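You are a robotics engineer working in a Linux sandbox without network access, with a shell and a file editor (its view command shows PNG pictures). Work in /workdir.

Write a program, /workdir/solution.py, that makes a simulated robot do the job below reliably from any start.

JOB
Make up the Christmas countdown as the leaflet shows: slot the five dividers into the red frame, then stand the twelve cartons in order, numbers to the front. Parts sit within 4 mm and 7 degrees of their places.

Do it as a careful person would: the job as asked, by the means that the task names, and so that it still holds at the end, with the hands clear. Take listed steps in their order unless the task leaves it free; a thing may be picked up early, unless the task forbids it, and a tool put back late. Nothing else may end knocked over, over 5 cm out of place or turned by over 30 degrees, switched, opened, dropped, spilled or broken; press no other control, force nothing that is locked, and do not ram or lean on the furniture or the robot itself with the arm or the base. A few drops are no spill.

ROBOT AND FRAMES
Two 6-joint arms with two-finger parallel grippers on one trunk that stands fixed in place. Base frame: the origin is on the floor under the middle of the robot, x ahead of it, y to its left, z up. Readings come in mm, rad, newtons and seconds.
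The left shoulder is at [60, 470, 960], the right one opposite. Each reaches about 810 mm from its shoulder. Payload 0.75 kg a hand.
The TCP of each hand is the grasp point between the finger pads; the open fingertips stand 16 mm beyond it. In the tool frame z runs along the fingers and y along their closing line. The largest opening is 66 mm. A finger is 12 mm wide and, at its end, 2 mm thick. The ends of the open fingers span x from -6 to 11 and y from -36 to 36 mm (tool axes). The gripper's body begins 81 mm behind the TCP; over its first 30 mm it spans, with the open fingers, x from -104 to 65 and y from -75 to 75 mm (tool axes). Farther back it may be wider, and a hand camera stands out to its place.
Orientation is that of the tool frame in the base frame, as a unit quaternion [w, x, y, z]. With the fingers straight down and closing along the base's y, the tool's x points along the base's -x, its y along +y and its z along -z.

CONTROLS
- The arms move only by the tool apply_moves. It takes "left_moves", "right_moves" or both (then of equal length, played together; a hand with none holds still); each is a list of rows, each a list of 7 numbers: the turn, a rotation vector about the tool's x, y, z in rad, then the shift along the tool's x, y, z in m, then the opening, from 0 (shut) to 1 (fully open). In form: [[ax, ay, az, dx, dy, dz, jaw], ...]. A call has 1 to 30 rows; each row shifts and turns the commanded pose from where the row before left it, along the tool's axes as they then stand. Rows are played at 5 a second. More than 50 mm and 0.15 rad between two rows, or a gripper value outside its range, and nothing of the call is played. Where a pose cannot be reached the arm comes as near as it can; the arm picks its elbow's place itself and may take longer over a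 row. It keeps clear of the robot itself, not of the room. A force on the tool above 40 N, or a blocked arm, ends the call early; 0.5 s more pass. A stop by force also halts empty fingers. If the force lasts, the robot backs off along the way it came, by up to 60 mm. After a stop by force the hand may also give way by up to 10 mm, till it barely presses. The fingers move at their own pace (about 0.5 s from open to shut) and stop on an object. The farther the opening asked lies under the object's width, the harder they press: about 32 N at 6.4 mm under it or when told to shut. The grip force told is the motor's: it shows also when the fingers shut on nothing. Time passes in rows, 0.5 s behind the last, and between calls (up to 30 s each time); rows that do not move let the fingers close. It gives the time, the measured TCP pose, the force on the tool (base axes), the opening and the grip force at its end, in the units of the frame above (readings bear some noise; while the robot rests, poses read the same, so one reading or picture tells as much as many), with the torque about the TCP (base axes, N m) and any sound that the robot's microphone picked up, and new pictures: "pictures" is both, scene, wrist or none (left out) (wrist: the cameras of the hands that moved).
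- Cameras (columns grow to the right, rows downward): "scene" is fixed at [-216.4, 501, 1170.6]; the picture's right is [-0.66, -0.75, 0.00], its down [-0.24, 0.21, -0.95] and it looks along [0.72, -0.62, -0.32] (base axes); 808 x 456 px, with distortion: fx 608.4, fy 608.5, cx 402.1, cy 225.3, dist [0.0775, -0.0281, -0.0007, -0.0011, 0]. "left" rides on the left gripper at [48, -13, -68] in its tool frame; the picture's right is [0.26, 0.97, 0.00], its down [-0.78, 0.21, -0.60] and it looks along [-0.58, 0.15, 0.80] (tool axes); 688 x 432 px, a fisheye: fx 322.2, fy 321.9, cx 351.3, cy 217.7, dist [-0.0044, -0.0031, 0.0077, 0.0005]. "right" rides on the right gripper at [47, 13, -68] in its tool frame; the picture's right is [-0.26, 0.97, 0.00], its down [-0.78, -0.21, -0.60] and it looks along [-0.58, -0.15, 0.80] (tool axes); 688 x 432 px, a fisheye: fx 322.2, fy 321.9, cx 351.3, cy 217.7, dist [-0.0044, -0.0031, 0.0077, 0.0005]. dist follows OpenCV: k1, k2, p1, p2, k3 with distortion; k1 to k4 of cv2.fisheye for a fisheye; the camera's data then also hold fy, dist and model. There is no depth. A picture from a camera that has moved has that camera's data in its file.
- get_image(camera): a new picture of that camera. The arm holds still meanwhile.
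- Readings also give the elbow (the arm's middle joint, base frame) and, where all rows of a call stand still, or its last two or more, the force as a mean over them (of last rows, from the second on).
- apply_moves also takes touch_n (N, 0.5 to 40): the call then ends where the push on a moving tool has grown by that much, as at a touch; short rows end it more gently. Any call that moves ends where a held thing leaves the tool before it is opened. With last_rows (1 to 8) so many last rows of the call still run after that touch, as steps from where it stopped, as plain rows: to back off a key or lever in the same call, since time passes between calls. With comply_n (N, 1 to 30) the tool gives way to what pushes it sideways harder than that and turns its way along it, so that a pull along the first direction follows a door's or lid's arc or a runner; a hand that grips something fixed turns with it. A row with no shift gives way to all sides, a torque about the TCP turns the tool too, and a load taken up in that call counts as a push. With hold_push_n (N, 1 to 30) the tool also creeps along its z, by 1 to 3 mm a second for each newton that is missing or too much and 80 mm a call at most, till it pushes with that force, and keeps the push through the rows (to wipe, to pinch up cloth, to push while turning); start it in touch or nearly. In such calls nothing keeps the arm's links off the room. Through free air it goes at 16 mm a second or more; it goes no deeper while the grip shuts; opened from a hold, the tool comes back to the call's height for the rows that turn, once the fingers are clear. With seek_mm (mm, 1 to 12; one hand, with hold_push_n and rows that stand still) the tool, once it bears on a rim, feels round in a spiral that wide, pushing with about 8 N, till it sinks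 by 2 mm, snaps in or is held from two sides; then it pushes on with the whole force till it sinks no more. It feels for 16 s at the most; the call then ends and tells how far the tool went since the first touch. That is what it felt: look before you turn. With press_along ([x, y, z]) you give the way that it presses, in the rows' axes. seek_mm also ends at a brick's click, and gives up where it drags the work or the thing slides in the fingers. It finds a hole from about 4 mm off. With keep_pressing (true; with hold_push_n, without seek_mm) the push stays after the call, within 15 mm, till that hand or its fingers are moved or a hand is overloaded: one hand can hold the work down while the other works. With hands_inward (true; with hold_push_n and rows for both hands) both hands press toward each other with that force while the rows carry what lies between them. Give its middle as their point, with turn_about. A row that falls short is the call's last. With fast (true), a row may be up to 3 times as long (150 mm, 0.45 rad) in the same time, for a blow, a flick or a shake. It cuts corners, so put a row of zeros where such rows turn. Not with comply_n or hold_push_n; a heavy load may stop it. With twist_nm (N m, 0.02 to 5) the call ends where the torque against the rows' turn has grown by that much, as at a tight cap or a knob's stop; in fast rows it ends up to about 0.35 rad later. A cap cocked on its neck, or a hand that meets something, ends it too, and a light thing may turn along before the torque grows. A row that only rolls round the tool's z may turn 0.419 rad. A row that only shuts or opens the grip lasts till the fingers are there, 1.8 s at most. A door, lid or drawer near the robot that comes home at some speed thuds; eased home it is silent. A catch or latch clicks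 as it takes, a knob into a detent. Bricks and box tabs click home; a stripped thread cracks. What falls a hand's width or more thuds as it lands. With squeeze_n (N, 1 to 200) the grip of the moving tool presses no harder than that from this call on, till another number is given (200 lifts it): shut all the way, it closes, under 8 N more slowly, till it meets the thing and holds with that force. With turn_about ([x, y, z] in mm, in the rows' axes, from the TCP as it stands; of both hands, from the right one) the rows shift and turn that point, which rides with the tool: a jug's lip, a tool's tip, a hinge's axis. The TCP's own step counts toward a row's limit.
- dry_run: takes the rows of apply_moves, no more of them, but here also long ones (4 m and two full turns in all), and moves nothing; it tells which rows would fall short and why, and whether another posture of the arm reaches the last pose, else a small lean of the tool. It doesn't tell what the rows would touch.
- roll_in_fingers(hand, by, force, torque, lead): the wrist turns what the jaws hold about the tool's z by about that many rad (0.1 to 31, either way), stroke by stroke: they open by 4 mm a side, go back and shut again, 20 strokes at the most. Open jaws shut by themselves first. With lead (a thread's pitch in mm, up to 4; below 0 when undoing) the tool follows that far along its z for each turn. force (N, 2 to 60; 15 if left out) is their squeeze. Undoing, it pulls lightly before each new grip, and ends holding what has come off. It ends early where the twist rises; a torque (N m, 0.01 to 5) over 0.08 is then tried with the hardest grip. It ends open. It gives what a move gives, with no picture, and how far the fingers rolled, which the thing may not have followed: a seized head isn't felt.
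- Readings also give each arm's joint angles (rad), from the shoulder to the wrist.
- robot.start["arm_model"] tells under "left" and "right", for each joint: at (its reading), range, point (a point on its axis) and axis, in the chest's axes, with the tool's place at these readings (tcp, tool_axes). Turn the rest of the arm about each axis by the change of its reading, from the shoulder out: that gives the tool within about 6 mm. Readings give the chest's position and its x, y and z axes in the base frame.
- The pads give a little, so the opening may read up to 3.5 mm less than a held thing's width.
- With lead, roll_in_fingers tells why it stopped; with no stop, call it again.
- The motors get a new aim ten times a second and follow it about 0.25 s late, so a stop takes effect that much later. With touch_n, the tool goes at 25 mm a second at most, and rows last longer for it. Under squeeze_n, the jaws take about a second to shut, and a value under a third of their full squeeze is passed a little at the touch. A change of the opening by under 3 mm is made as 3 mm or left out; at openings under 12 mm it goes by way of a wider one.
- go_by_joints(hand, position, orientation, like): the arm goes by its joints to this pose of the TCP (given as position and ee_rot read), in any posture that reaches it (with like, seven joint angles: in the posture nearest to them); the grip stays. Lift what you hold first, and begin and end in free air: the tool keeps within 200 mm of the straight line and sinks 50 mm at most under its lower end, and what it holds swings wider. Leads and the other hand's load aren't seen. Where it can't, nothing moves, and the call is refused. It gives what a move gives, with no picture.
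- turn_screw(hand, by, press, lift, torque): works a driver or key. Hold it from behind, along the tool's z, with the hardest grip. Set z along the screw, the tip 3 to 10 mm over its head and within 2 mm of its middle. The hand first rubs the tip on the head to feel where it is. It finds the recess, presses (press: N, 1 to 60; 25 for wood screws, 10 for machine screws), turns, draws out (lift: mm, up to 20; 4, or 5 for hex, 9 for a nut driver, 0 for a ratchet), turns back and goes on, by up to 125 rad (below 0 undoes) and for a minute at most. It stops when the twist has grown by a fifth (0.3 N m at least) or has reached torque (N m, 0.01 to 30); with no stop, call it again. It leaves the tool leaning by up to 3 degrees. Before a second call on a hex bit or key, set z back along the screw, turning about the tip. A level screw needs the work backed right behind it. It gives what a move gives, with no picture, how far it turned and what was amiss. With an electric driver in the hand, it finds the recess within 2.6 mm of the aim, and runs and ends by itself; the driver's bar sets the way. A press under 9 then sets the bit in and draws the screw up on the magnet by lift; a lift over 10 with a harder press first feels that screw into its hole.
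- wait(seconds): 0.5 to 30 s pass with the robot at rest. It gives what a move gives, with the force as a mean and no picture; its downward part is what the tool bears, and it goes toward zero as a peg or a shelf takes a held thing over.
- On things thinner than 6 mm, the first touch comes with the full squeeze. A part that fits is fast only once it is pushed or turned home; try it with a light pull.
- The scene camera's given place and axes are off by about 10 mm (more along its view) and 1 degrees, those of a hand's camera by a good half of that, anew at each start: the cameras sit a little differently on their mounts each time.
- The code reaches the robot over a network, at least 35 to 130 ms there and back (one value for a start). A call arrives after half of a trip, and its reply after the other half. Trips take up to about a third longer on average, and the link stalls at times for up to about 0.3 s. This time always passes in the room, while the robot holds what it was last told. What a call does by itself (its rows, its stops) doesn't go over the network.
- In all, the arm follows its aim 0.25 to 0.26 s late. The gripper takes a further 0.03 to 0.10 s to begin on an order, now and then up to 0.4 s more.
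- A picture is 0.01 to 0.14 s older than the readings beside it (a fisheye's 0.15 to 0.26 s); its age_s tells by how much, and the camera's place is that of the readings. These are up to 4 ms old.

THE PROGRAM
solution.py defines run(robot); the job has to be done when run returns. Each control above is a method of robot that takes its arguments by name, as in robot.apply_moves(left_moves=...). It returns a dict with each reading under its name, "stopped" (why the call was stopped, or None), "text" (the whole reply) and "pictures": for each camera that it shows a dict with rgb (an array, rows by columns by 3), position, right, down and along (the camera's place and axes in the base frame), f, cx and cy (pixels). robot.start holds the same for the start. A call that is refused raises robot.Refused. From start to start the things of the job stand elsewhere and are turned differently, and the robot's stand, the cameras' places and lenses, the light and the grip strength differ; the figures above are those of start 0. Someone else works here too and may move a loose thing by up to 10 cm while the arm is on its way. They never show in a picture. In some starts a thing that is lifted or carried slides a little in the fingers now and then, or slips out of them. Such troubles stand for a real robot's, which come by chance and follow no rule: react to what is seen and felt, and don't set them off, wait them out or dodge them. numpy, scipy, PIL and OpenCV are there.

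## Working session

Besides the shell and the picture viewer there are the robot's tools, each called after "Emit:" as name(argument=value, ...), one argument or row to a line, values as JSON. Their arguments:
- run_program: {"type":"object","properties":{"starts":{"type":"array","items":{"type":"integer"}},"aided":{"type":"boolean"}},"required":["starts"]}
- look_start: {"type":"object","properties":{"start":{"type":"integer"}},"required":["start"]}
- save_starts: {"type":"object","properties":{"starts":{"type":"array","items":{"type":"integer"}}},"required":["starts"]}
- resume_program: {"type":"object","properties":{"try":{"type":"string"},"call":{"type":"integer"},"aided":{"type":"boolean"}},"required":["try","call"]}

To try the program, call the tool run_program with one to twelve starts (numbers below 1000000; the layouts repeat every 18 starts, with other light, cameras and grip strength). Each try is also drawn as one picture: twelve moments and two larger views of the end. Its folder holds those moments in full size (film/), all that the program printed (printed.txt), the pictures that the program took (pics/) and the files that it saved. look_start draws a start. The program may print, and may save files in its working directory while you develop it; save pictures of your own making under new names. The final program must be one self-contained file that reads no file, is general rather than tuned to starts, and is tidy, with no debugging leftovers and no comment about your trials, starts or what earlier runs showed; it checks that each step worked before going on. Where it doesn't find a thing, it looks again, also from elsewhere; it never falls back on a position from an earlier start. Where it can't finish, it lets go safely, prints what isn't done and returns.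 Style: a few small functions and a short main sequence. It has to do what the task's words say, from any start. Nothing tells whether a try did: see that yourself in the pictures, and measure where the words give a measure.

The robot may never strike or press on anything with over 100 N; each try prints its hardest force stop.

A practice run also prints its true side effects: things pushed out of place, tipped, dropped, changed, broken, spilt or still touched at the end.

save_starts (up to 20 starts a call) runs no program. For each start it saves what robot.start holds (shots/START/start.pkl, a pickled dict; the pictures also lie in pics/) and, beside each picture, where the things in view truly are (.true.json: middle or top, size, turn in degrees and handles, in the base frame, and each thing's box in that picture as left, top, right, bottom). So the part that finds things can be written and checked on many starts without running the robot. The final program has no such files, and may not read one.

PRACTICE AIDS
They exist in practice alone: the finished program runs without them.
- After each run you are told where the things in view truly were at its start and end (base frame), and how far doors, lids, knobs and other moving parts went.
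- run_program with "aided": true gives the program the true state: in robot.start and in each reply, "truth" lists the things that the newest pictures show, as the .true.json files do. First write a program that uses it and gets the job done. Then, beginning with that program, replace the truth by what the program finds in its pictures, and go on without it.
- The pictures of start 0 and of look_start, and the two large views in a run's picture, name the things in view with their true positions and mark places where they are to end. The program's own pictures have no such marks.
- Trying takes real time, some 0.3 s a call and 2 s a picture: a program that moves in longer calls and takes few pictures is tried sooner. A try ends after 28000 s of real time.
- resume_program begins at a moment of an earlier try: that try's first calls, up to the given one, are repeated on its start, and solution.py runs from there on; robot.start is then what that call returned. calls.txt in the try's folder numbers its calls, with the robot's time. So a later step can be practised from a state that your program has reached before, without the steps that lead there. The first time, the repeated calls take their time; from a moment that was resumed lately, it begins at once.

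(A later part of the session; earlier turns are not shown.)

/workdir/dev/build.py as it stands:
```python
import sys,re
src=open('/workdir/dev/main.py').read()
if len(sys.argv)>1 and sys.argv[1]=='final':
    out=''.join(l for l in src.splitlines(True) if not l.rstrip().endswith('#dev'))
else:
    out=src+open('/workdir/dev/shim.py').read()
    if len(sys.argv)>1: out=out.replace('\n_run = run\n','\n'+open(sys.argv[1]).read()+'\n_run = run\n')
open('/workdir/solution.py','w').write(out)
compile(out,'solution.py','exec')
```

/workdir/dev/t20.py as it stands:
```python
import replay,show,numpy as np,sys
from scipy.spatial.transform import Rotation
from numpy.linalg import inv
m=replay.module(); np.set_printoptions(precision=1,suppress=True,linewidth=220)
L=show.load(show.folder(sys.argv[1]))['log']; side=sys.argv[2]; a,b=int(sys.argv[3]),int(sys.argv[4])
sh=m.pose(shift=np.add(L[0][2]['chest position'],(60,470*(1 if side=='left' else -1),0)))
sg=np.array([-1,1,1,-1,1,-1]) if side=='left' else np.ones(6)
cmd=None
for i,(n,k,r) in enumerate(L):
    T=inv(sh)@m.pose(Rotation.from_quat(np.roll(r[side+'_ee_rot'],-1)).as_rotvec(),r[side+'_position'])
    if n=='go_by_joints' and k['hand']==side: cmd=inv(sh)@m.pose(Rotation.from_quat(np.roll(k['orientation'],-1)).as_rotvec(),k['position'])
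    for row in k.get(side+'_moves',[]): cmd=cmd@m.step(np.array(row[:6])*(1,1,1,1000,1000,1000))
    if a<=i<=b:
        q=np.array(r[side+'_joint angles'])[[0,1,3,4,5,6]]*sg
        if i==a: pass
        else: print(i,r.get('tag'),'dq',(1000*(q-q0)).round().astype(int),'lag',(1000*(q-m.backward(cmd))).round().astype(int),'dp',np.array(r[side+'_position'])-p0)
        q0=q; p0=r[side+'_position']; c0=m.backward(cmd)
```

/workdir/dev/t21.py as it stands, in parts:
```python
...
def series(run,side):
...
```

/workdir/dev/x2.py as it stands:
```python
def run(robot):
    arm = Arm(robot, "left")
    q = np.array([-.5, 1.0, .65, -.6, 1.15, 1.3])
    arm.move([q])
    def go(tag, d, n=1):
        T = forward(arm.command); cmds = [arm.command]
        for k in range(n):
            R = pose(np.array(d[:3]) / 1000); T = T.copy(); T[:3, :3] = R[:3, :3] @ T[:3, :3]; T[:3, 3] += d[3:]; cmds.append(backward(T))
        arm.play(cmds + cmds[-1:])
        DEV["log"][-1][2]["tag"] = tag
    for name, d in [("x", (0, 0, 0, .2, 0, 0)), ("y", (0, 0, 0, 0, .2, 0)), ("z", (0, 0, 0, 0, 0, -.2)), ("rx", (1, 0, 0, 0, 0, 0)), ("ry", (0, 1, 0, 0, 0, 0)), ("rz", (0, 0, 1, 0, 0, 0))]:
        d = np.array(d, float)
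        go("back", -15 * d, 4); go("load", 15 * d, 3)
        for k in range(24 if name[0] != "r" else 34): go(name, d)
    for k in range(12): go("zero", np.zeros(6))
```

```bash
cd /workdir/dev && cat > t23.py <<'E'
from t21 import *
sh,S=series(sys.argv[1],'left'); np.set_printoptions(precision=2,suppress=True)
p0=None
for i,(rows,q,r) in enumerate(S):
    p=np.array(r['left_position']); T=rows[-1]
    if p0 is not None and (np.linalg.norm(p-p0)>.45 or abs(q-q0).max()>.0025):
        R=Ro.from_matrix(T[:3,:3]); print(i,r['tag'],(1000*(q-q0)).round().astype(int),p-p0,'|',T[:3,3],R.as_rotvec()*100,R.as_quat()*100)
    p0,q0=p,q
E
python t23.py 12
```

```text
1 back [-11 -40 128 -16 -61  37] [-12.9  -0.2 -16.4] | [574.9   63.46 905.69] [185.97 171.16 -52.74] [ 69.23  63.71 -19.63  27.62]
2 load [  2   9 -65   2  28 -14] [ 6.6 -3.6 17. ] | [583.9   63.46 905.69] [185.97 171.16 -52.74] [ 69.23  63.71 -19.63  27.62]
3 x [ 0  3 -7  1  3 -2] [ 0.4 -0.2  0.4] | [584.1   63.46 905.69] [185.97 171.16 -52.74] [ 69.23  63.71 -19.63  27.62]
6 x [ 0  2 -3  0  1 -2] [ 0.1 -0.1  0. ] | [584.7   63.46 905.69] [185.97 171.16 -52.74] [ 69.23  63.71 -19.63  27.62]
7 x [ 2  2 -2  0  2  0] [ 0.5  0.6 -0.1] | [584.9   63.46 905.69] [185.97 171.16 -52.74] [ 69.23  63.71 -19.63  27.62]
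10 x [  0   9 -15   2   7  -5] [ 1.1 -0.7  0.2] | [585.5   63.46 905.69] [185.97 171.16 -52.74] [ 69.23  63.71 -19.63  27.62]
12 x [ 0  1 -4  2  2  0] [ 0.4 -0.1  0.5] | [585.9   63.46 905.69] [185.97 171.16 -52.74] [ 69.23  63.71 -19.63  27.62]
17 x [ 0  6 -9  2  5 -5] [ 0.3 -0.2  0.3] | [586.9   63.46 905.69] [185.97 171.16 -52.74] [ 69.23  63.71 -19.63  27.62]
19 x [ 0  3 -6  0  2  0] [ 0.4 -0.5 -0.8] | [587.3   63.46 905.69] [185.97 171.16 -52.74] [ 69.23  63.71 -19.63  27.62]
22 x [ 1  3 -6  0  3  0] [ 0.8  0.7 -0.8] | [587.9   63.46 905.69] [185.97 171.16 -52.74] [ 69.23  63.71 -19.63  27.62]
25 x [ 0  4 -7  0  4 -4] [ 0.2 -0.1  0. ] | [588.5   63.46 905.69] [185.97 171.16 -52.74] [ 69.23  63.71 -19.63  27.62]
27 back [-12  48 -98  18  31 -45] [ 1.7 -9.5  0.3] | [588.7   51.46 905.69] [185.97 171.16 -52.74] [ 69.23  63.71 -19.63  27.62]
28 load [  9   0  52  -7 -17  24] [ -1.7   7.2 -17.8] | [588.7   60.46 905.69] [185.97 171.16 -52.74] [ 69.23  63.71 -19.63  27.62]
29 y [ 0 -7 16 -2 -6  7] [-0.8  0.8 -0.6] | [588.7   60.66 905.69] [185.97 171.16 -52.74] [ 69.23  63.71 -19.63  27.62]
32 y [0 0 0 0 0 0] [ 0.  -0.2  0.6] | [588.7   61.26 905.69] [185.97 171.16 -52.74] [ 69.23  63.71 -19.63  27.62]
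37 y [ 0  0 10 -1 -4  6] [-0.4  0.7 -2. ] | [588.7   62.26 905.69] [185.97 171.16 -52.74] [ 69.23  63.71 -19.63  27.62]
41 y [ 1 -3  7  0  0  3] [-0.4  0.8 -0.1] | [588.7   63.06 905.69] [185.97 171.16 -52.74] [ 69.23  63.71 -19.63  27.62]
43 y [ 0  0  0 -2  0  2] [0.3 0.3 0.3] | [588.7   63.46 905.69] [185.97 171.16 -52.74] [ 69.23  63.71 -19.63  27.62]
47 y [ 2 -1  7  0 -1  3] [-0.4  0.6 -1.5] | [588.7   64.26 905.69] [185.97 171.16 -52.74] [ 69.23  63.71 -19.63  27.62]
48 y [ 0  0  0 -2  0  0] [0.3 0.4 0.3] | [588.7   64.46 905.69] [185.97 171.16 -52.74] [ 69.23  63.71 -19.63  27.62]
50 y [ 2 -2  0  0  0  2] [0.4 0.5 0.1] | [588.7   64.86 905.69] [185.97 171.16 -52.74] [ 69.23  63.71 -19.63  27.62]
51 y [0 0 0 0 0 0] [0.3 0.4 0.2] | [588.7   65.06 905.69] [185.97 171.16 -52.74] [ 69.23  63.71 -19.63  27.62]
53 back [  2  -4 -13   2  21 -16] [-1.3  0.9  5. ] | [588.7   65.26 917.69] [185.97 171.16 -52.74] [ 69.23  63.71 -19.63  27.62]
54 load [  0   0   0   0 -11   9] [ 2.1 -0.7  1. ] | [588.7   65.26 908.69] [185.97 171.16 -52.74] [ 69.23  63.71 -19.63  27.62]
58 z [ 0  1  4  0 -5  4] [ 0.1  0.1 -1.5] | [588.7   65.26 907.89] [185.97 171.16 -52.74] [ 69.23  63.71 -19.63  27.62]
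61 z [ 0  0  1  0 -4  0] [ 0.3  0.  -0.6] | [588.7   65.26 907.29] [185.97 171.16 -52.74] [ 69.23  63.71 -19.63  27.62]
70 z [0 0 0 0 0 2] [0.4 0.4 0.2] | [588.7   65.26 905.49] [185.97 171.16 -52.74] [ 69.23  63.71 -19.63  27.62]
79 back [ 10 -13  81 -77 -59  66] [ -1.9  -1.  -10.6] | [588.7   65.26 903.89] [181.76 167.75 -57.25] [ 68.37  63.1  -21.53  29.68]
80 load [ -7  -1 -37  49  33 -45] [0.4 0.9 8.5] | [588.7   65.26 903.89] [184.92 170.32 -53.88] [ 69.02  63.57 -20.11  28.14]
81 rx [ 0  0 -2  0  0  0] [ 0.2 -0.1  0.5] | [588.7   65.26 903.89] [184.99 170.37 -53.81] [ 69.03  63.58 -20.08  28.1 ]
82 rx [ 0 -2 -3  0  0  0] [ 0.3 -0.3  1.1] | [588.7   65.26 903.89] [185.06 170.43 -53.73] [ 69.05  63.59 -20.05  28.07]
83 rx [  0   0 -16   5  10  -7] [ 0.8 -0.3  5.5] | [588.7   65.26 903.89] [185.13 170.49 -53.65] [ 69.06  63.6  -20.01  28.03]
84 rx [ 0  0 -7  4  4 -2] [ 0.9 -0.1  2.4] | [588.7   65.26 903.89] [185.2  170.54 -53.58] [ 69.07  63.61 -19.98  28.  ]
88 rx [  0   3 -10   5   9  -7] [0.1 0.5 0.2] | [588.7   65.26 903.89] [185.48 170.77 -53.27] [ 69.13  63.65 -19.86  27.86]
92 rx [  0   4 -10   5   9  -7] [0.2 0.5 0.3] | [588.7   65.26 903.89] [185.76 171.   -52.97] [ 69.18  63.68 -19.73  27.72]
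93 rx [ 0  1  0  0 -7  0] [ 0.9 -0.5 -0.2] | [588.7   65.26 903.89] [185.83 171.05 -52.89] [ 69.2   63.69 -19.7   27.69]
99 rx [ 0 -1  2 14  5 -7] [-0.8  1.6 -1.7] | [588.7   65.26 903.89] [186.25 171.39 -52.44] [ 69.28  63.75 -19.5   27.48]
100 rx [ 0  0 -9  2  6 -3] [ 0.7 -0.5  3. ] | [588.7   65.26 903.89] [186.32 171.45 -52.36] [ 69.29  63.76 -19.47  27.45]
104 rx [  0   7 -13   2   3  -4] [ 0.8 -0.4 -0.9] | [588.7   65.26 903.89] [186.6  171.67 -52.05] [ 69.35  63.8  -19.35  27.31]
105 rx [ 0  0 -1  0  0 -2] [-0.5 -0.8  0.2] | [588.7   65.26 903.89] [186.67 171.73 -51.98] [ 69.36  63.81 -19.31  27.27]
107 rx [ 0  0  1  0 -2  0] [ 0.   0.2 -1.6] | [588.7   65.26 903.89] [186.81 171.84 -51.82] [ 69.39  63.83 -19.25  27.2 ]
109 rx [  0   5 -14   5  16  -1] [-1.   0.2  1.3] | [588.7   65.26 903.89] [186.95 171.95 -51.67] [ 69.42  63.85 -19.19  27.13]
115 back [  -9  -42  134   10 -112   57] [ -1.3   1.5 -16.7] | [588.7   65.26 903.89] [186.94 168.35 -45.21] [ 70.02  63.06 -16.93  28.86]
116 load [   0   25 -103    2   87  -50] [-0.4 -4.  17.3] | [588.7   65.26 903.89] [187.22 171.27 -49.76] [ 69.63  63.69 -18.5   27.44]
122 ry [ 2  0  0  0  0 -4] [ 0.1  0.1 -0.1] | [588.7   65.26 903.89] [187.25 171.65 -50.37] [ 69.57  63.78 -18.71  27.25]
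126 ry [  2   9 -19   0  14  -3] [ 0.6  0.8 -0.7] | [588.7   65.26 903.89] [187.27 171.91 -50.77] [ 69.53  63.83 -18.85  27.12]
131 ry [ 0  0  0  0  0 -5] [0.1 0.  0. ] | [588.7   65.26 903.89] [187.29 172.23 -51.28] [ 69.49  63.9  -19.03  26.96]
133 ry [  0   4 -12  -2  12  -2] [-0.7 -0.2  0.6] | [588.7   65.26 903.89] [187.3  172.36 -51.49] [ 69.47  63.93 -19.1   26.9 ]
136 ry [ 0  0 -2  0  2 -5] [0.1 0.  0. ] | [588.7   65.26 903.89] [187.32 172.56 -51.79] [ 69.44  63.97 -19.2   26.8 ]
141 ry [  1   6 -10   0   9  -2] [-0.5 -0.1 -0.2] | [588.7   65.26 903.89] [187.34 172.88 -52.31] [ 69.39  64.03 -19.37  26.64]
142 ry [  0   7 -16   0   7 -12] [ 0.7 -0.3  0.1] | [588.7   65.26 903.89] [187.35 172.94 -52.41] [ 69.38  64.05 -19.41  26.61]
147 ry [  0   8 -17   0  15  -4] [-0.6 -0.2  0.7] | [588.7   65.26 903.89] [187.37 173.26 -52.92] [ 69.33  64.11 -19.58  26.45]
149 ry [ 0  0 -2  0  0 -2] [ 0.4  0.3 -0.1] | [588.7   65.26 903.89] [187.38 173.39 -53.12] [ 69.31  64.14 -19.65  26.38]
151 back [   7   84 -162   -7  108    7] [-0.5  0.9 -1.9] | [588.7   65.26 903.89] [193.09 168.27 -55.51] [ 71.19  62.04 -20.47  25.75]
152 load [ -3 -30 104   9 -71 -10] [  0.7   1.6 -15.6] | [588.7   65.26 903.89] [188.82 172.17 -53.8 ] [ 69.78  63.63 -19.88  26.2 ]
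156 rz [ 0 -4 -2  2  2 -5] [ 0.4 -0.1  2.4] | [588.7   65.26 903.89] [188.44 172.52 -53.65] [ 69.65  63.77 -19.83  26.24]
157 rz [0 0 0 0 0 0] [ 0.1 -0.1  0.5] | [588.7   65.26 903.89] [188.34 172.6  -53.61] [ 69.62  63.8  -19.82  26.25]
158 rz [ 0  2 -1  0  0 -2] [ 0.3 -0.2 -0.5] | [588.7   65.26 903.89] [188.24 172.69 -53.57] [ 69.59  63.84 -19.8   26.26]
163 rz [ -2  -7  25   2 -16  -2] [-0.5  0.  -3.7] | [588.7   65.26 903.89] [187.76 173.11 -53.38] [ 69.43  64.01 -19.74  26.31]
164 rz [ 0 -3  3  0 -1  0] [-0.2  0.2  0.4] | [588.7   65.26 903.89] [187.67 173.2  -53.34] [ 69.4   64.05 -19.73  26.32]
173 rz [  0 -21  47  -7 -31  11] [-0.2  0.5 -2.1] | [588.7   65.26 903.89] [186.8  173.96 -53.  ] [ 69.11  64.36 -19.61  26.41]
176 rz [ 0 -1 -9  6  9 -7] [ 0.3 -0.2  4. ] | [588.7   65.26 903.89] [186.51 174.22 -52.88] [ 69.01  64.46 -19.57  26.44]
177 rz [ 0  0 -2  0  0  0] [ 0.2 -0.1  0.5] | [588.7   65.26 903.89] [186.42 174.3  -52.84] [ 68.98  64.5  -19.55  26.45]
184 rz [ -2  -4  22   1 -20  -2] [-0.3 -0.2 -5.9] | [588.7   65.26 903.89] [185.74 174.89 -52.57] [ 68.75  64.74 -19.46  26.52]
```

```bash
cd /workdir/dev && cat > t24.py <<'E'
from t21 import *
np.set_printoptions(precision=2,suppress=True)
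rows=[]
for run in ('11','12'):
    sh,S=series(run,'left')
    for (r0,q0,a),(r1,q1,b) in zip(S,S[1:]):
        if b['tag'] in('back','load') or b['tag'].startswith('big'): continue
        rows.append((r0[-1],r1[-1],abs(q1-q0)[1:].max()>.0045))
A=np.array([r[0] for r in rows]);B=np.array([r[1] for r in rows]);ev=np.array([r[2] for r in rows]); print(len(ev),ev.mean())
def feats(T):
    R=Ro.from_matrix(T[:,:3,:3]); F={}
    for k in range(3): F['p%d'%k]=T[:,k,3]/100; F['vec%d'%k]=R.as_rotvec()[:,k]
    for k in range(4): F['quat%d'%k]=R.as_quat()[:,k]
    for k in range(9): F['mat%d'%k]=T[:,k//3,k%3]
    for s in('xyz','XYZ','zyz','zxy','yxz'):
        for k in range(3): F[s+str(k)]=R.as_euler(s)[:,k]
    return F
FA,FB=feats(A),feats(B); out=[]
for f in FA:
    for qn in (.002,.0025,.003,.004,.005,1/256,1/128,.01,.02,np.radians(1),np.radians(.5),np.radians(.25)):
        best=None
        for ph in np.linspace(0,1,40,endpoint=False):
            c=np.floor(FA[f]/qn+ph)!=np.floor(FB[f]/qn+ph); n=c.sum(); k=ev[c].sum()
            z=(k-n*ev.mean())/np.sqrt(max(n,1)*ev.mean()*(1-ev.mean()))
            if best is None or z>best[0]: best=(round(z,1),f,round(qn,4),round(ph,2),k,n)
        out.append(best)
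for o in sorted(out,reverse=True)[:20]: print(*o)
E
python t24.py; cd ..; sed -e 's/        arm.play(cmds + cmds\[-1:\])/        H = arm.shoulder @ T; arm.command = cmds[-1]; arm.read(robot.go_by_joints(hand="left", position=H[:3, 3].tolist(), orientation=np.roll(Rotation.from_matrix(H[:3, :3]).as_quat(), 1).tolist(), like=DEV["log"][-1][2]["left_joint angles"]))/' -e 's/range(24 if name\[0\] != "r" else 34)/range(16)/' dev/x2.py > dev/x3.py; python dev/build.py dev/x3.py
```

```text
282 0.18085106382978725
5.1 xyz1 0.004 0.8 12 19
5.1 xyz0 0.0087 0.92 9 12
4.9 mat6 0.004 0.35 10 15
4.5 vec0 0.0078 0.2 9 14
4.3 xyz1 0.0175 0.68 4 4
4.3 quat2 0.01 0.38 4 4
4.3 quat2 0.002 0.88 11 20
4.2 zyz0 0.0087 0.52 9 15
4.2 zyz0 0.0078 0.68 9 15
4.2 yxz0 0.0087 0.45 6 8
4.2 yxz0 0.005 0.05 9 15
4.2 xyz1 0.005 0.92 9 15
4.2 XYZ0 0.01 0.82 6 8
4.2 XYZ0 0.0087 0.22 6 8
4.2 XYZ0 0.005 0.68 9 15
4.1 yxz0 0.004 0.73 10 18
4.1 yxz0 0.0039 0.0 10 18
4.1 xyz0 0.0044 0.82 13 27
4.1 mat3 0.0025 0.5 10 18
4.0 zyz1 0.005 0.32 9 16
```

Emit:
run_program(
  starts=[9],
)

```text
start 9: the program ran to its end; ended at 103 s after 122 calls; force stops 0; side effects: none; picture: runs/013_start9/film.png
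truly, at the start (base frame, mm): long divider middle [383.0, 80.0, 759.0], turned -90.0 degrees; long divider middle [328.0, 80.0, 759.0], turned -90.0 degrees; short divider middle [393.0, 305.0, 759.0], turned -90.0 degrees; short divider middle [333.0, 305.0, 759.0], turned -90.0 degrees; short divider middle [373.0, -145.0, 759.0], turned -90.0 degrees; red favor carton middle [573.0, -220.0, 775.0], turned -85.0 degrees; cream favor carton middle [488.0, 230.0, 775.0], turned -98.0 degrees; green favor carton middle [507.0, -133.0, 775.0], turned -43.0 degrees; pink favor carton middle [573.0, 305.0, 775.0], turned -94.0 degrees; teal favor carton middle [583.0, -80.0, 775.0], turned -63.0 degrees; gold favor carton middle [508.0, 389.0, 775.0], turned -132.0 degrees; white favor carton middle [573.0, 230.0, 775.0], turned -85.0 degrees; blue favor carton middle [488.0, -220.0, 775.0], turned -98.0 degrees; orange favor carton middle [488.0, 305.0, 775.0], turned -78.0 degrees; purple favor carton middle [488.0, -70.0, 775.0], turned -94.0 degrees; brown favor carton middle [590.0, 371.0, 775.0], turned 60.0 degrees
truly, at the end (base frame, mm): long divider middle [383.0, 80.0, 759.0], turned -90.0 degrees; long divider middle [328.0, 80.0, 759.0], turned -90.0 degrees; short divider middle [393.0, 305.0, 759.0], turned -90.0 degrees; short divider middle [333.0, 305.0, 759.0], turned -90.0 degrees; short divider middle [373.0, -145.0, 759.0], turned -90.0 degrees; red favor carton middle [573.0, -220.0, 775.0], turned -85.0 degrees; cream favor carton middle [488.0, 230.0, 775.0], turned -98.0 degrees; green favor carton middle [507.0, -133.0, 775.0], turned -43.0 degrees; pink favor carton middle [573.0, 305.0, 775.0], turned -94.0 degrees; teal favor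 carton middle [583.0, -80.0, 775.0], turned -63.0 degrees; gold favor carton middle [508.0, 389.0, 775.0], turned -132.0 degrees; white favor carton middle [573.0, 230.0, 775.0], turned -85.0 degrees; blue favor carton middle [488.0, -220.0, 775.0], turned -98.0 degrees; orange favor carton middle [488.0, 305.0, 775.0], turned -78.0 degrees; purple favor carton middle [488.0, -70.0, 775.0], turned -94.0 degrees; brown favor carton middle [590.0, 371.0, 775.0], turned 60.0 degrees
real 55 cpu 0 calls 122 sim 103.1
```

```bash
cd /workdir/dev && python t20.py 13 left 2 200
```

```text
3 back dq [-14 -43 133 -16 -65  37] lag [ 1 46 -7 10  6 -4] dp [-13.9  -1.7 -15.6]
4 load dq [  5  12 -73   3  35 -18] lag [-2  8 18  2 -2  1] dp [ 7.8 -1.6 16.9]
5 x dq [ 0  2 -2  0  0  0] lag [-2  8 18  1 -3  2] dp [0.3 0.1 0.1]
6 x dq [ 0  0 -2  0  0  0] lag [-2  7 19  1 -4  3] dp [0.1 0.  0.1]
7 x dq [0 0 0 0 0 0] lag [-3  6 21  1 -5  3] dp [0. 0. 0.]
8 x dq [0 0 0 0 2 0] lag [-3  5 24  0 -4  4] dp [0.1 0.  0. ]
9 x dq [ 2  3 -3  0  0  0] lag [-1  6 23  0 -5  4] dp [ 0.  -0.1 -1.1]
10 x dq [ 0  0 -2  0  1 -2] lag [-1  5 24  0 -5  3] dp [0.1 0.  0.3]
11 x dq [ 0  2 -2  2  0  0] lag [-1  6 24  2 -6  4] dp [ 0.1 -0.1  0. ]
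12 x dq [ 0  0 -2  0  2  0] lag [-1  5 25  1 -5  4] dp [0.1 0.  0. ]
13 x dq [  0   7 -15   2   5  -5] lag [-2 10 12  3 -1  0] dp [ 1.3 -0.4  0.5]
14 x dq [0 2 0 0 0 0] lag [-2 11 15  3 -2  0] dp [0.1 0.  0.2]
15 x dq [ 0  0 -2  0  0  0] lag [-2 10 15  3 -4  1] dp [0.1 0.  0. ]
16 x dq [0 0 0 0 0 0] lag [-2  8 18  2 -5  2] dp [0.  0.  0.1]
17 x dq [0 0 0 0 0 0] lag [-2  7 20  2 -6  2] dp [0.1 0.  0. ]
18 x dq [ 0  0 -2  0  0  0] lag [-2  6 21  2 -7  3] dp [0.1 0.  0. ]
19 x dq [ 1  5 -5  0  4  0] lag [-2  9 18  1 -4  4] dp [ 0.7  0.3 -0.5]
20 x dq [ 0  2 -5  2  3 -1] lag [-2 10 16  3 -2  3] dp [ 0.4 -0.1  0.3]
21 back dq [-17  48 -94  15  27 -46] lag [-1  8 20  1 -5  3] dp [  0.6 -11.3  -0.8]
22 load dq [ 14   0  52  -5 -14  26] lag [ 0 47 -4  9  5 -6] dp [ -0.6   9.8 -18.2]
23 y dq [ 0 -1  2 -2  0  0] lag [ 0 46 -4  7  5 -7] dp [0.4 0.3 0.9]
24 y dq [0 0 0 0 0 0] lag [-1 47 -5  8  5 -8] dp [-0.1  0.   0.2]
25 y dq [ 0 -2  0  0  0  0] lag [-1 46 -7  8  6 -8] dp [0.  0.1 0.1]
26 y dq [ 0 -2  8 -1 -2  4] lag [-1 45  0  7  4 -5] dp [-0.8  0.2 -0.8]
27 y dq [ 0 -2  0  0  0  0] lag [-2 44 -2  7  5 -6] dp [0.  0.  0.2]
28 y dq [0 0 0 0 0 0] lag [-2 44 -3  8  5 -6] dp [0.  0.  0.2]
29 y dq [0 0 2 0 0 0] lag [-2 45 -2  8  6 -7] dp [0.  0.  0.3]
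30 y dq [ 0 -1  0  0  0  0] lag [-3 45 -4  8  6 -8] dp [0.  0.1 0.2]
31 y dq [ 0 -4 11 -2 -7  7] lag [-3 42  6  7 -1 -2] dp [-0.4  0.4 -1.1]
32 y dq [0 0 1 0 0 0] lag [-3 42  5  7  0 -2] dp [0.1 0.2 0.2]
33 y dq [0 0 0 0 0 0] lag [-3 43  4  7  0 -3] dp [0.  0.  0.2]
34 y dq [ 0 -2  0  0  0  2] lag [-4 42  2  7  1 -2] dp [-0.2  0.1  0. ]
35 y dq [2 0 2 0 0 0] lag [-2 43  3  8  1 -2] dp [0.2 0.3 0.3]
36 y dq [0 0 0 0 0 0] lag [-2 43  1  8  1 -3] dp [ 0.1 -0.2  0.3]
37 y dq [ 0 -1  0  0  0  0] lag [-3 43  0  8  2 -4] dp [0.  0.  0.3]
38 y dq [ 0 -2  5 -2 -2  3] lag [-3 42  3  7  0 -2] dp [-0.5  0.9 -0.8]
39 back dq [  1  -2 -17   4  26 -17] lag [-2 43 20  1 -4  4] dp [-1.2  0.1  7.1]
40 load dq [  0   0   7   0 -15   8] lag [-2 41  1  8  4 -5] dp [ 1.7 -0.1 -2.6]
41 z dq [0 0 0 0 0 0] lag [-2 41  1  8  4 -5] dp [0.1 0.  0.1]
42 z dq [0 0 0 0 0 0] lag [-2 41  0  9  5 -6] dp [0.  0.  0.2]
43 z dq [ 0 -1  2  0  0  0] lag [-2 40  2  9  5 -6] dp [0.  0.1 0.1]
44 z dq [ 0  0  0  0 -2  0] lag [-2 40  1  9  4 -6] dp [ 0.  -0.2  0.5]
45 z dq [0 0 0 0 0 0] lag [-2 40  1  9  4 -7] dp [0.  0.  0.3]
46 z dq [ 0 -2  0 -2  0  0] lag [-2 37  0  7  5 -7] dp [0.1 0.  0.2]
47 z dq [ 0  2  5  0 -4  4] lag [-2 39  5  7  1 -4] dp [ 0.1  0.3 -2. ]
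48 z dq [ 0 -2  0  0 -1  0] lag [-2 37  4  7  1 -4] dp [0.  0.1 0.1]
49 z dq [0 0 2 0 0 2] lag [-2 37  6  8  1 -2] dp [-0.1  0.   0.2]
50 z dq [0 0 0 0 0 0] lag [-2 37  5  8  2 -3] dp [0.1 0.1 0.2]
51 z dq [0 0 0 0 0 0] lag [-2 37  5  8  2 -3] dp [0.1 0.  0.3]
52 z dq [ 0 -2  0  0  0  0] lag [-2 35  4  8  3 -3] dp [0.  0.  0.2]
53 z dq [ 0  2  3 -2 -4  3] lag [-2 37  6  6 -1 -1] dp [ 0.1 -0.1 -1.2]
54 z dq [ 0 -2  0  0  0  0] lag [-2 35  6  6  0 -1] dp [0.  0.  0.2]
55 z dq [0 0 0 0 0 0] lag [-2 35  5  7  0 -2] dp [0.  0.1 0.1]
56 z dq [0 0 0 0 0 0] lag [-2 35  5  7  1 -2] dp [0.  0.  0.2]
57 back dq [ 14 -12  61 -73 -43  66] lag [ -2  48 -10  15  10  -5] dp [ 0.3  0.6 -4.3]
58 load dq [ -5  -4 -38  43  34 -42] lag [ 4 26  7 -3  6  5] dp [0.1 1.3 9.4]
59 rx dq [0 0 0 2 0 0] lag [ 4 26  9 -3  5  6] dp [ 0.1 -0.1  0.4]
60 rx dq [ 0  0 -2  0  0  0] lag [ 4 25  8 -4  4  7] dp [ 0.3 -0.4  0. ]
61 rx dq [0 0 0 0 0 0] lag [ 4 25  9 -5  3  9] dp [ 0.  -0.1  0.2]
62 rx dq [0 0 0 0 0 0] lag [ 4 24 11 -7  2 10] dp [ 0.1 -0.1  0.3]
63 rx dq [-3  0 -2 12  0 -5] lag [ 2 24 10  4  1  6] dp [-0.3  0.1 -1.2]
64 rx dq [0 0 0 0 0 0] lag [ 2 23 11  3  0  7] dp [0.1 0.  0.2]
65 rx dq [0 0 0 2 0 0] lag [ 2 23 13  3 -1  8] dp [0.  0.  0.2]
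66 rx dq [0 0 0 0 0 0] lag [ 2 22 14  2 -1  9] dp [0.1 0.  0.1]
67 rx dq [ 0  0 -2  0  0  0] lag [ 3 22 14  1 -2 10] dp [0.  0.  0.1]
68 rx dq [0 0 0 0 0 0] lag [ 3 21 15 -1 -3 11] dp [ 0.1 -0.1  0.2]
69 rx dq [0 0 0 0 0 0] lag [ 3 21 16 -2 -4 13] dp [0.  0.  0.1]
70 rx dq [  0  -1 -17   7  14 -14] lag [ 3 19  1  4  9  0] dp [0.9 0.1 6.2]
71 rx dq [0 0 0 0 0 0] lag [ 4 19  2  2  8  1] dp [0.  0.  0.1]
72 rx dq [ 0  0 -2  0  0  0] lag [ 4 18  2  1  7  2] dp [0.  0.  0.1]
73 rx dq [0 1 0 0 2 0] lag [ 4 19  3  0  8  3] dp [ 0.1 -0.1  0. ]
74 rx dq [0 0 0 0 0 0] lag [ 4 18  4 -2  7  4] dp [ 0.  -0.1  0.1]
75 back dq [-11 -24  95   9 -89  49] lag [  1  49 -10   6  12  -6] dp [ -1.2  -0.2 -15.8]
76 load dq [  0   2 -58   0  60 -35] lag [-5 11 12  7  2  3] dp [-1.2 -2.5 17.4]
77 ry dq [ 4  0 -2  0  0 -3] lag [-1 10 12  7  1  1] dp [ 0.8  0.9 -0.2]
78 ry dq [0 1 0 0 1 0] lag [-1 10 13  7  0  2] dp [0.1 0.  0. ]
79 ry dq [ 0  0 -2  0  0  0] lag [-1  9 13  7 -2  3] dp [0. 0. 0.]
80 ry dq [0 0 0 0 0 0] lag [-1  8 15  7 -3  4] dp [0.1 0.  0. ]
81 ry dq [0 0 0 0 0 0] lag [-1  7 17  7 -5  5] dp [0.1 0.  0. ]
82 ry dq [ 0  4 -5  0  7 -2] lag [-2 10 14  7  1  4] dp [-0.8  0.3 -0.2]
83 ry dq [ 0  0 -2  0  0  0] lag [-2  9 14  7 -1  5] dp [ 0.1 -0.1  0.2]
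84 ry dq [0 0 0 0 0 0] lag [-2  8 16  7 -3  6] dp [0.1 0.  0. ]
85 ry dq [0 0 0 0 2 0] lag [-2  7 18  7 -2  7] dp [0.1 0.  0.1]
86 ry dq [ 0  0 -1  0  0  0] lag [-2  6 19  7 -4  8] dp [0.1 0.  0. ]
87 ry dq [ 0  3 -6 -2  2 -9] lag [-2  8 15  5 -4  0] dp [-0.1 -0.3  0.1]
88 ry dq [ 0  0 -1  0  0  0] lag [-2  7 16  5 -5  1] dp [0.  0.  0.1]
89 ry dq [0 0 0 0 1 0] lag [-2  6 18  5 -6  2] dp [0.1 0.  0. ]
90 ry dq [ 0  4 -7  0  7  0] lag [-3  9 13  5 -1  3] dp [-0.5 -0.2 -0.1]
91 ry dq [ 1  3 -4  0  2  0] lag [-2 11 11  5  0  4] dp [ 0.9  0.4 -0.4]
92 ry dq [0 0 0 0 0 0] lag [-2 10 13  5 -2  5] dp [0.1 0.  0.1]
93 back dq [  9  51 -99  -9  79  28] lag [ 0  6 22  5 -4  6] dp [-0.1  0.8 -0.8]
94 load dq [ -2   2  49   4 -46 -26] lag [  3  51 -13   3  12  -1] dp [  0.7   1.4 -16.4]
95 rz dq [-1 -4  5  0 -3  0] lag [ 2 48 -9  3 10  0] dp [-0.4 -0.8  0.4]
96 rz dq [0 0 0 0 0 0] lag [  2  49 -11   2  12   0] dp [0.  0.  0.2]
97 rz dq [0 0 0 0 0 0] lag [  3  49 -13   2  13   1] dp [0.  0.  0.1]
98 rz dq [ 0 -2  0  2  0  0] lag [  3  48 -14   4  14   1] dp [-0.1  0.   0.2]
99 rz dq [ 0  0  2  0 -2  0] lag [  3  49 -14   4  13   2] dp [0.1 0.2 0.4]
100 rz dq [ 0 -3 10  1 -7 -3] lag [ 3 47 -5  5  8 -1] dp [ 0.1  0.7 -1.7]
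101 rz dq [0 0 0 0 0 0] lag [ 3 48 -7  5  9  0] dp [0.  0.1 0.2]
102 rz dq [0 0 0 0 0 0] lag [ 3 49 -9  5 10  0] dp [-0.1 -0.1  0.1]
103 rz dq [ 0 -2  0  2  0  0] lag [  3  47 -10   6  12   1] dp [0.  0.  0.2]
104 rz dq [0 0 2 0 0 0] lag [  4  48 -10   6  13   1] dp [ 0.2 -0.1  0.2]
105 rz dq [0 0 0 0 0 0] lag [  4  49 -11   6  14   2] dp [0.  0.  0.2]
106 rz dq [ 0 -2  0  0 -2  0] lag [  4  48 -13   6  13   3] dp [-0.1  0.   0.1]
107 rz dq [0 0 0 0 0 0] lag [  4  49 -14   6  15   3] dp [0.  0.  0.2]
108 rz dq [ 0 -3 10  0 -5 -2] lag [ 4 46 -6  6 11  2] dp [-0.4  0.6 -1.4]
109 rz dq [0 0 0 0 0 0] lag [ 4 47 -8  5 12  2] dp [-0.1  0.   0.2]
110 rz dq [ 0  0  2  0 -2  0] lag [ 4 48 -7  5 11  3] dp [0.  0.  0.2]
111 zero dq [0 0 0 0 0 0] lag [ 4 48 -7  5 11  3] dp [ 0.3 -0.3  0.1]
112 zero dq [ 0 -2  0 -2  0  0] lag [ 4 46 -7  3 11  3] dp [-0.1  0.   0.2]
113 zero dq [ 0  0  2  0  0 -2] lag [ 4 46 -5  3 11  1] dp [0.  0.  0.2]
114 zero dq [ 0 -2  0  0  0  0] lag [ 4 44 -5  3 11  1] dp [-0.1  0.1  0.6]
115 zero dq [0 0 0 0 0 0] lag [ 4 44 -5  3 11  1] dp [ 0.  -0.1  0.3]
116 zero dq [ 0  0 -2  0  0  0] lag [ 4 44 -7  3 11  1] dp [0.1 0.  0.3]
117 zero dq [0 0 0 0 0 0] lag [ 4 44 -7  3 11  1] dp [ 0.  -0.1  0.3]
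118 zero dq [-2  0  0  0  0  0] lag [ 2 44 -7  3 11  1] dp [0.1 0.  0.2]
119 zero dq [0 0 0 0 0 0] lag [ 2 44 -7  3 11  1] dp [0.2 0.1 0.2]
120 zero dq [ 0 -1  0  0  0  0] lag [ 2 43 -7  3 11  1] dp [0.  0.  0.3]
121 zero dq [0 0 0 0 0 0] lag [ 2 43 -7  3 11  1] dp [-0.1 -0.2  0.2]
122 zero dq [0 0 0 0 0 0] lag [ 2 43 -7  3 11  1] dp [ 0.1 -0.1  0.2]
```

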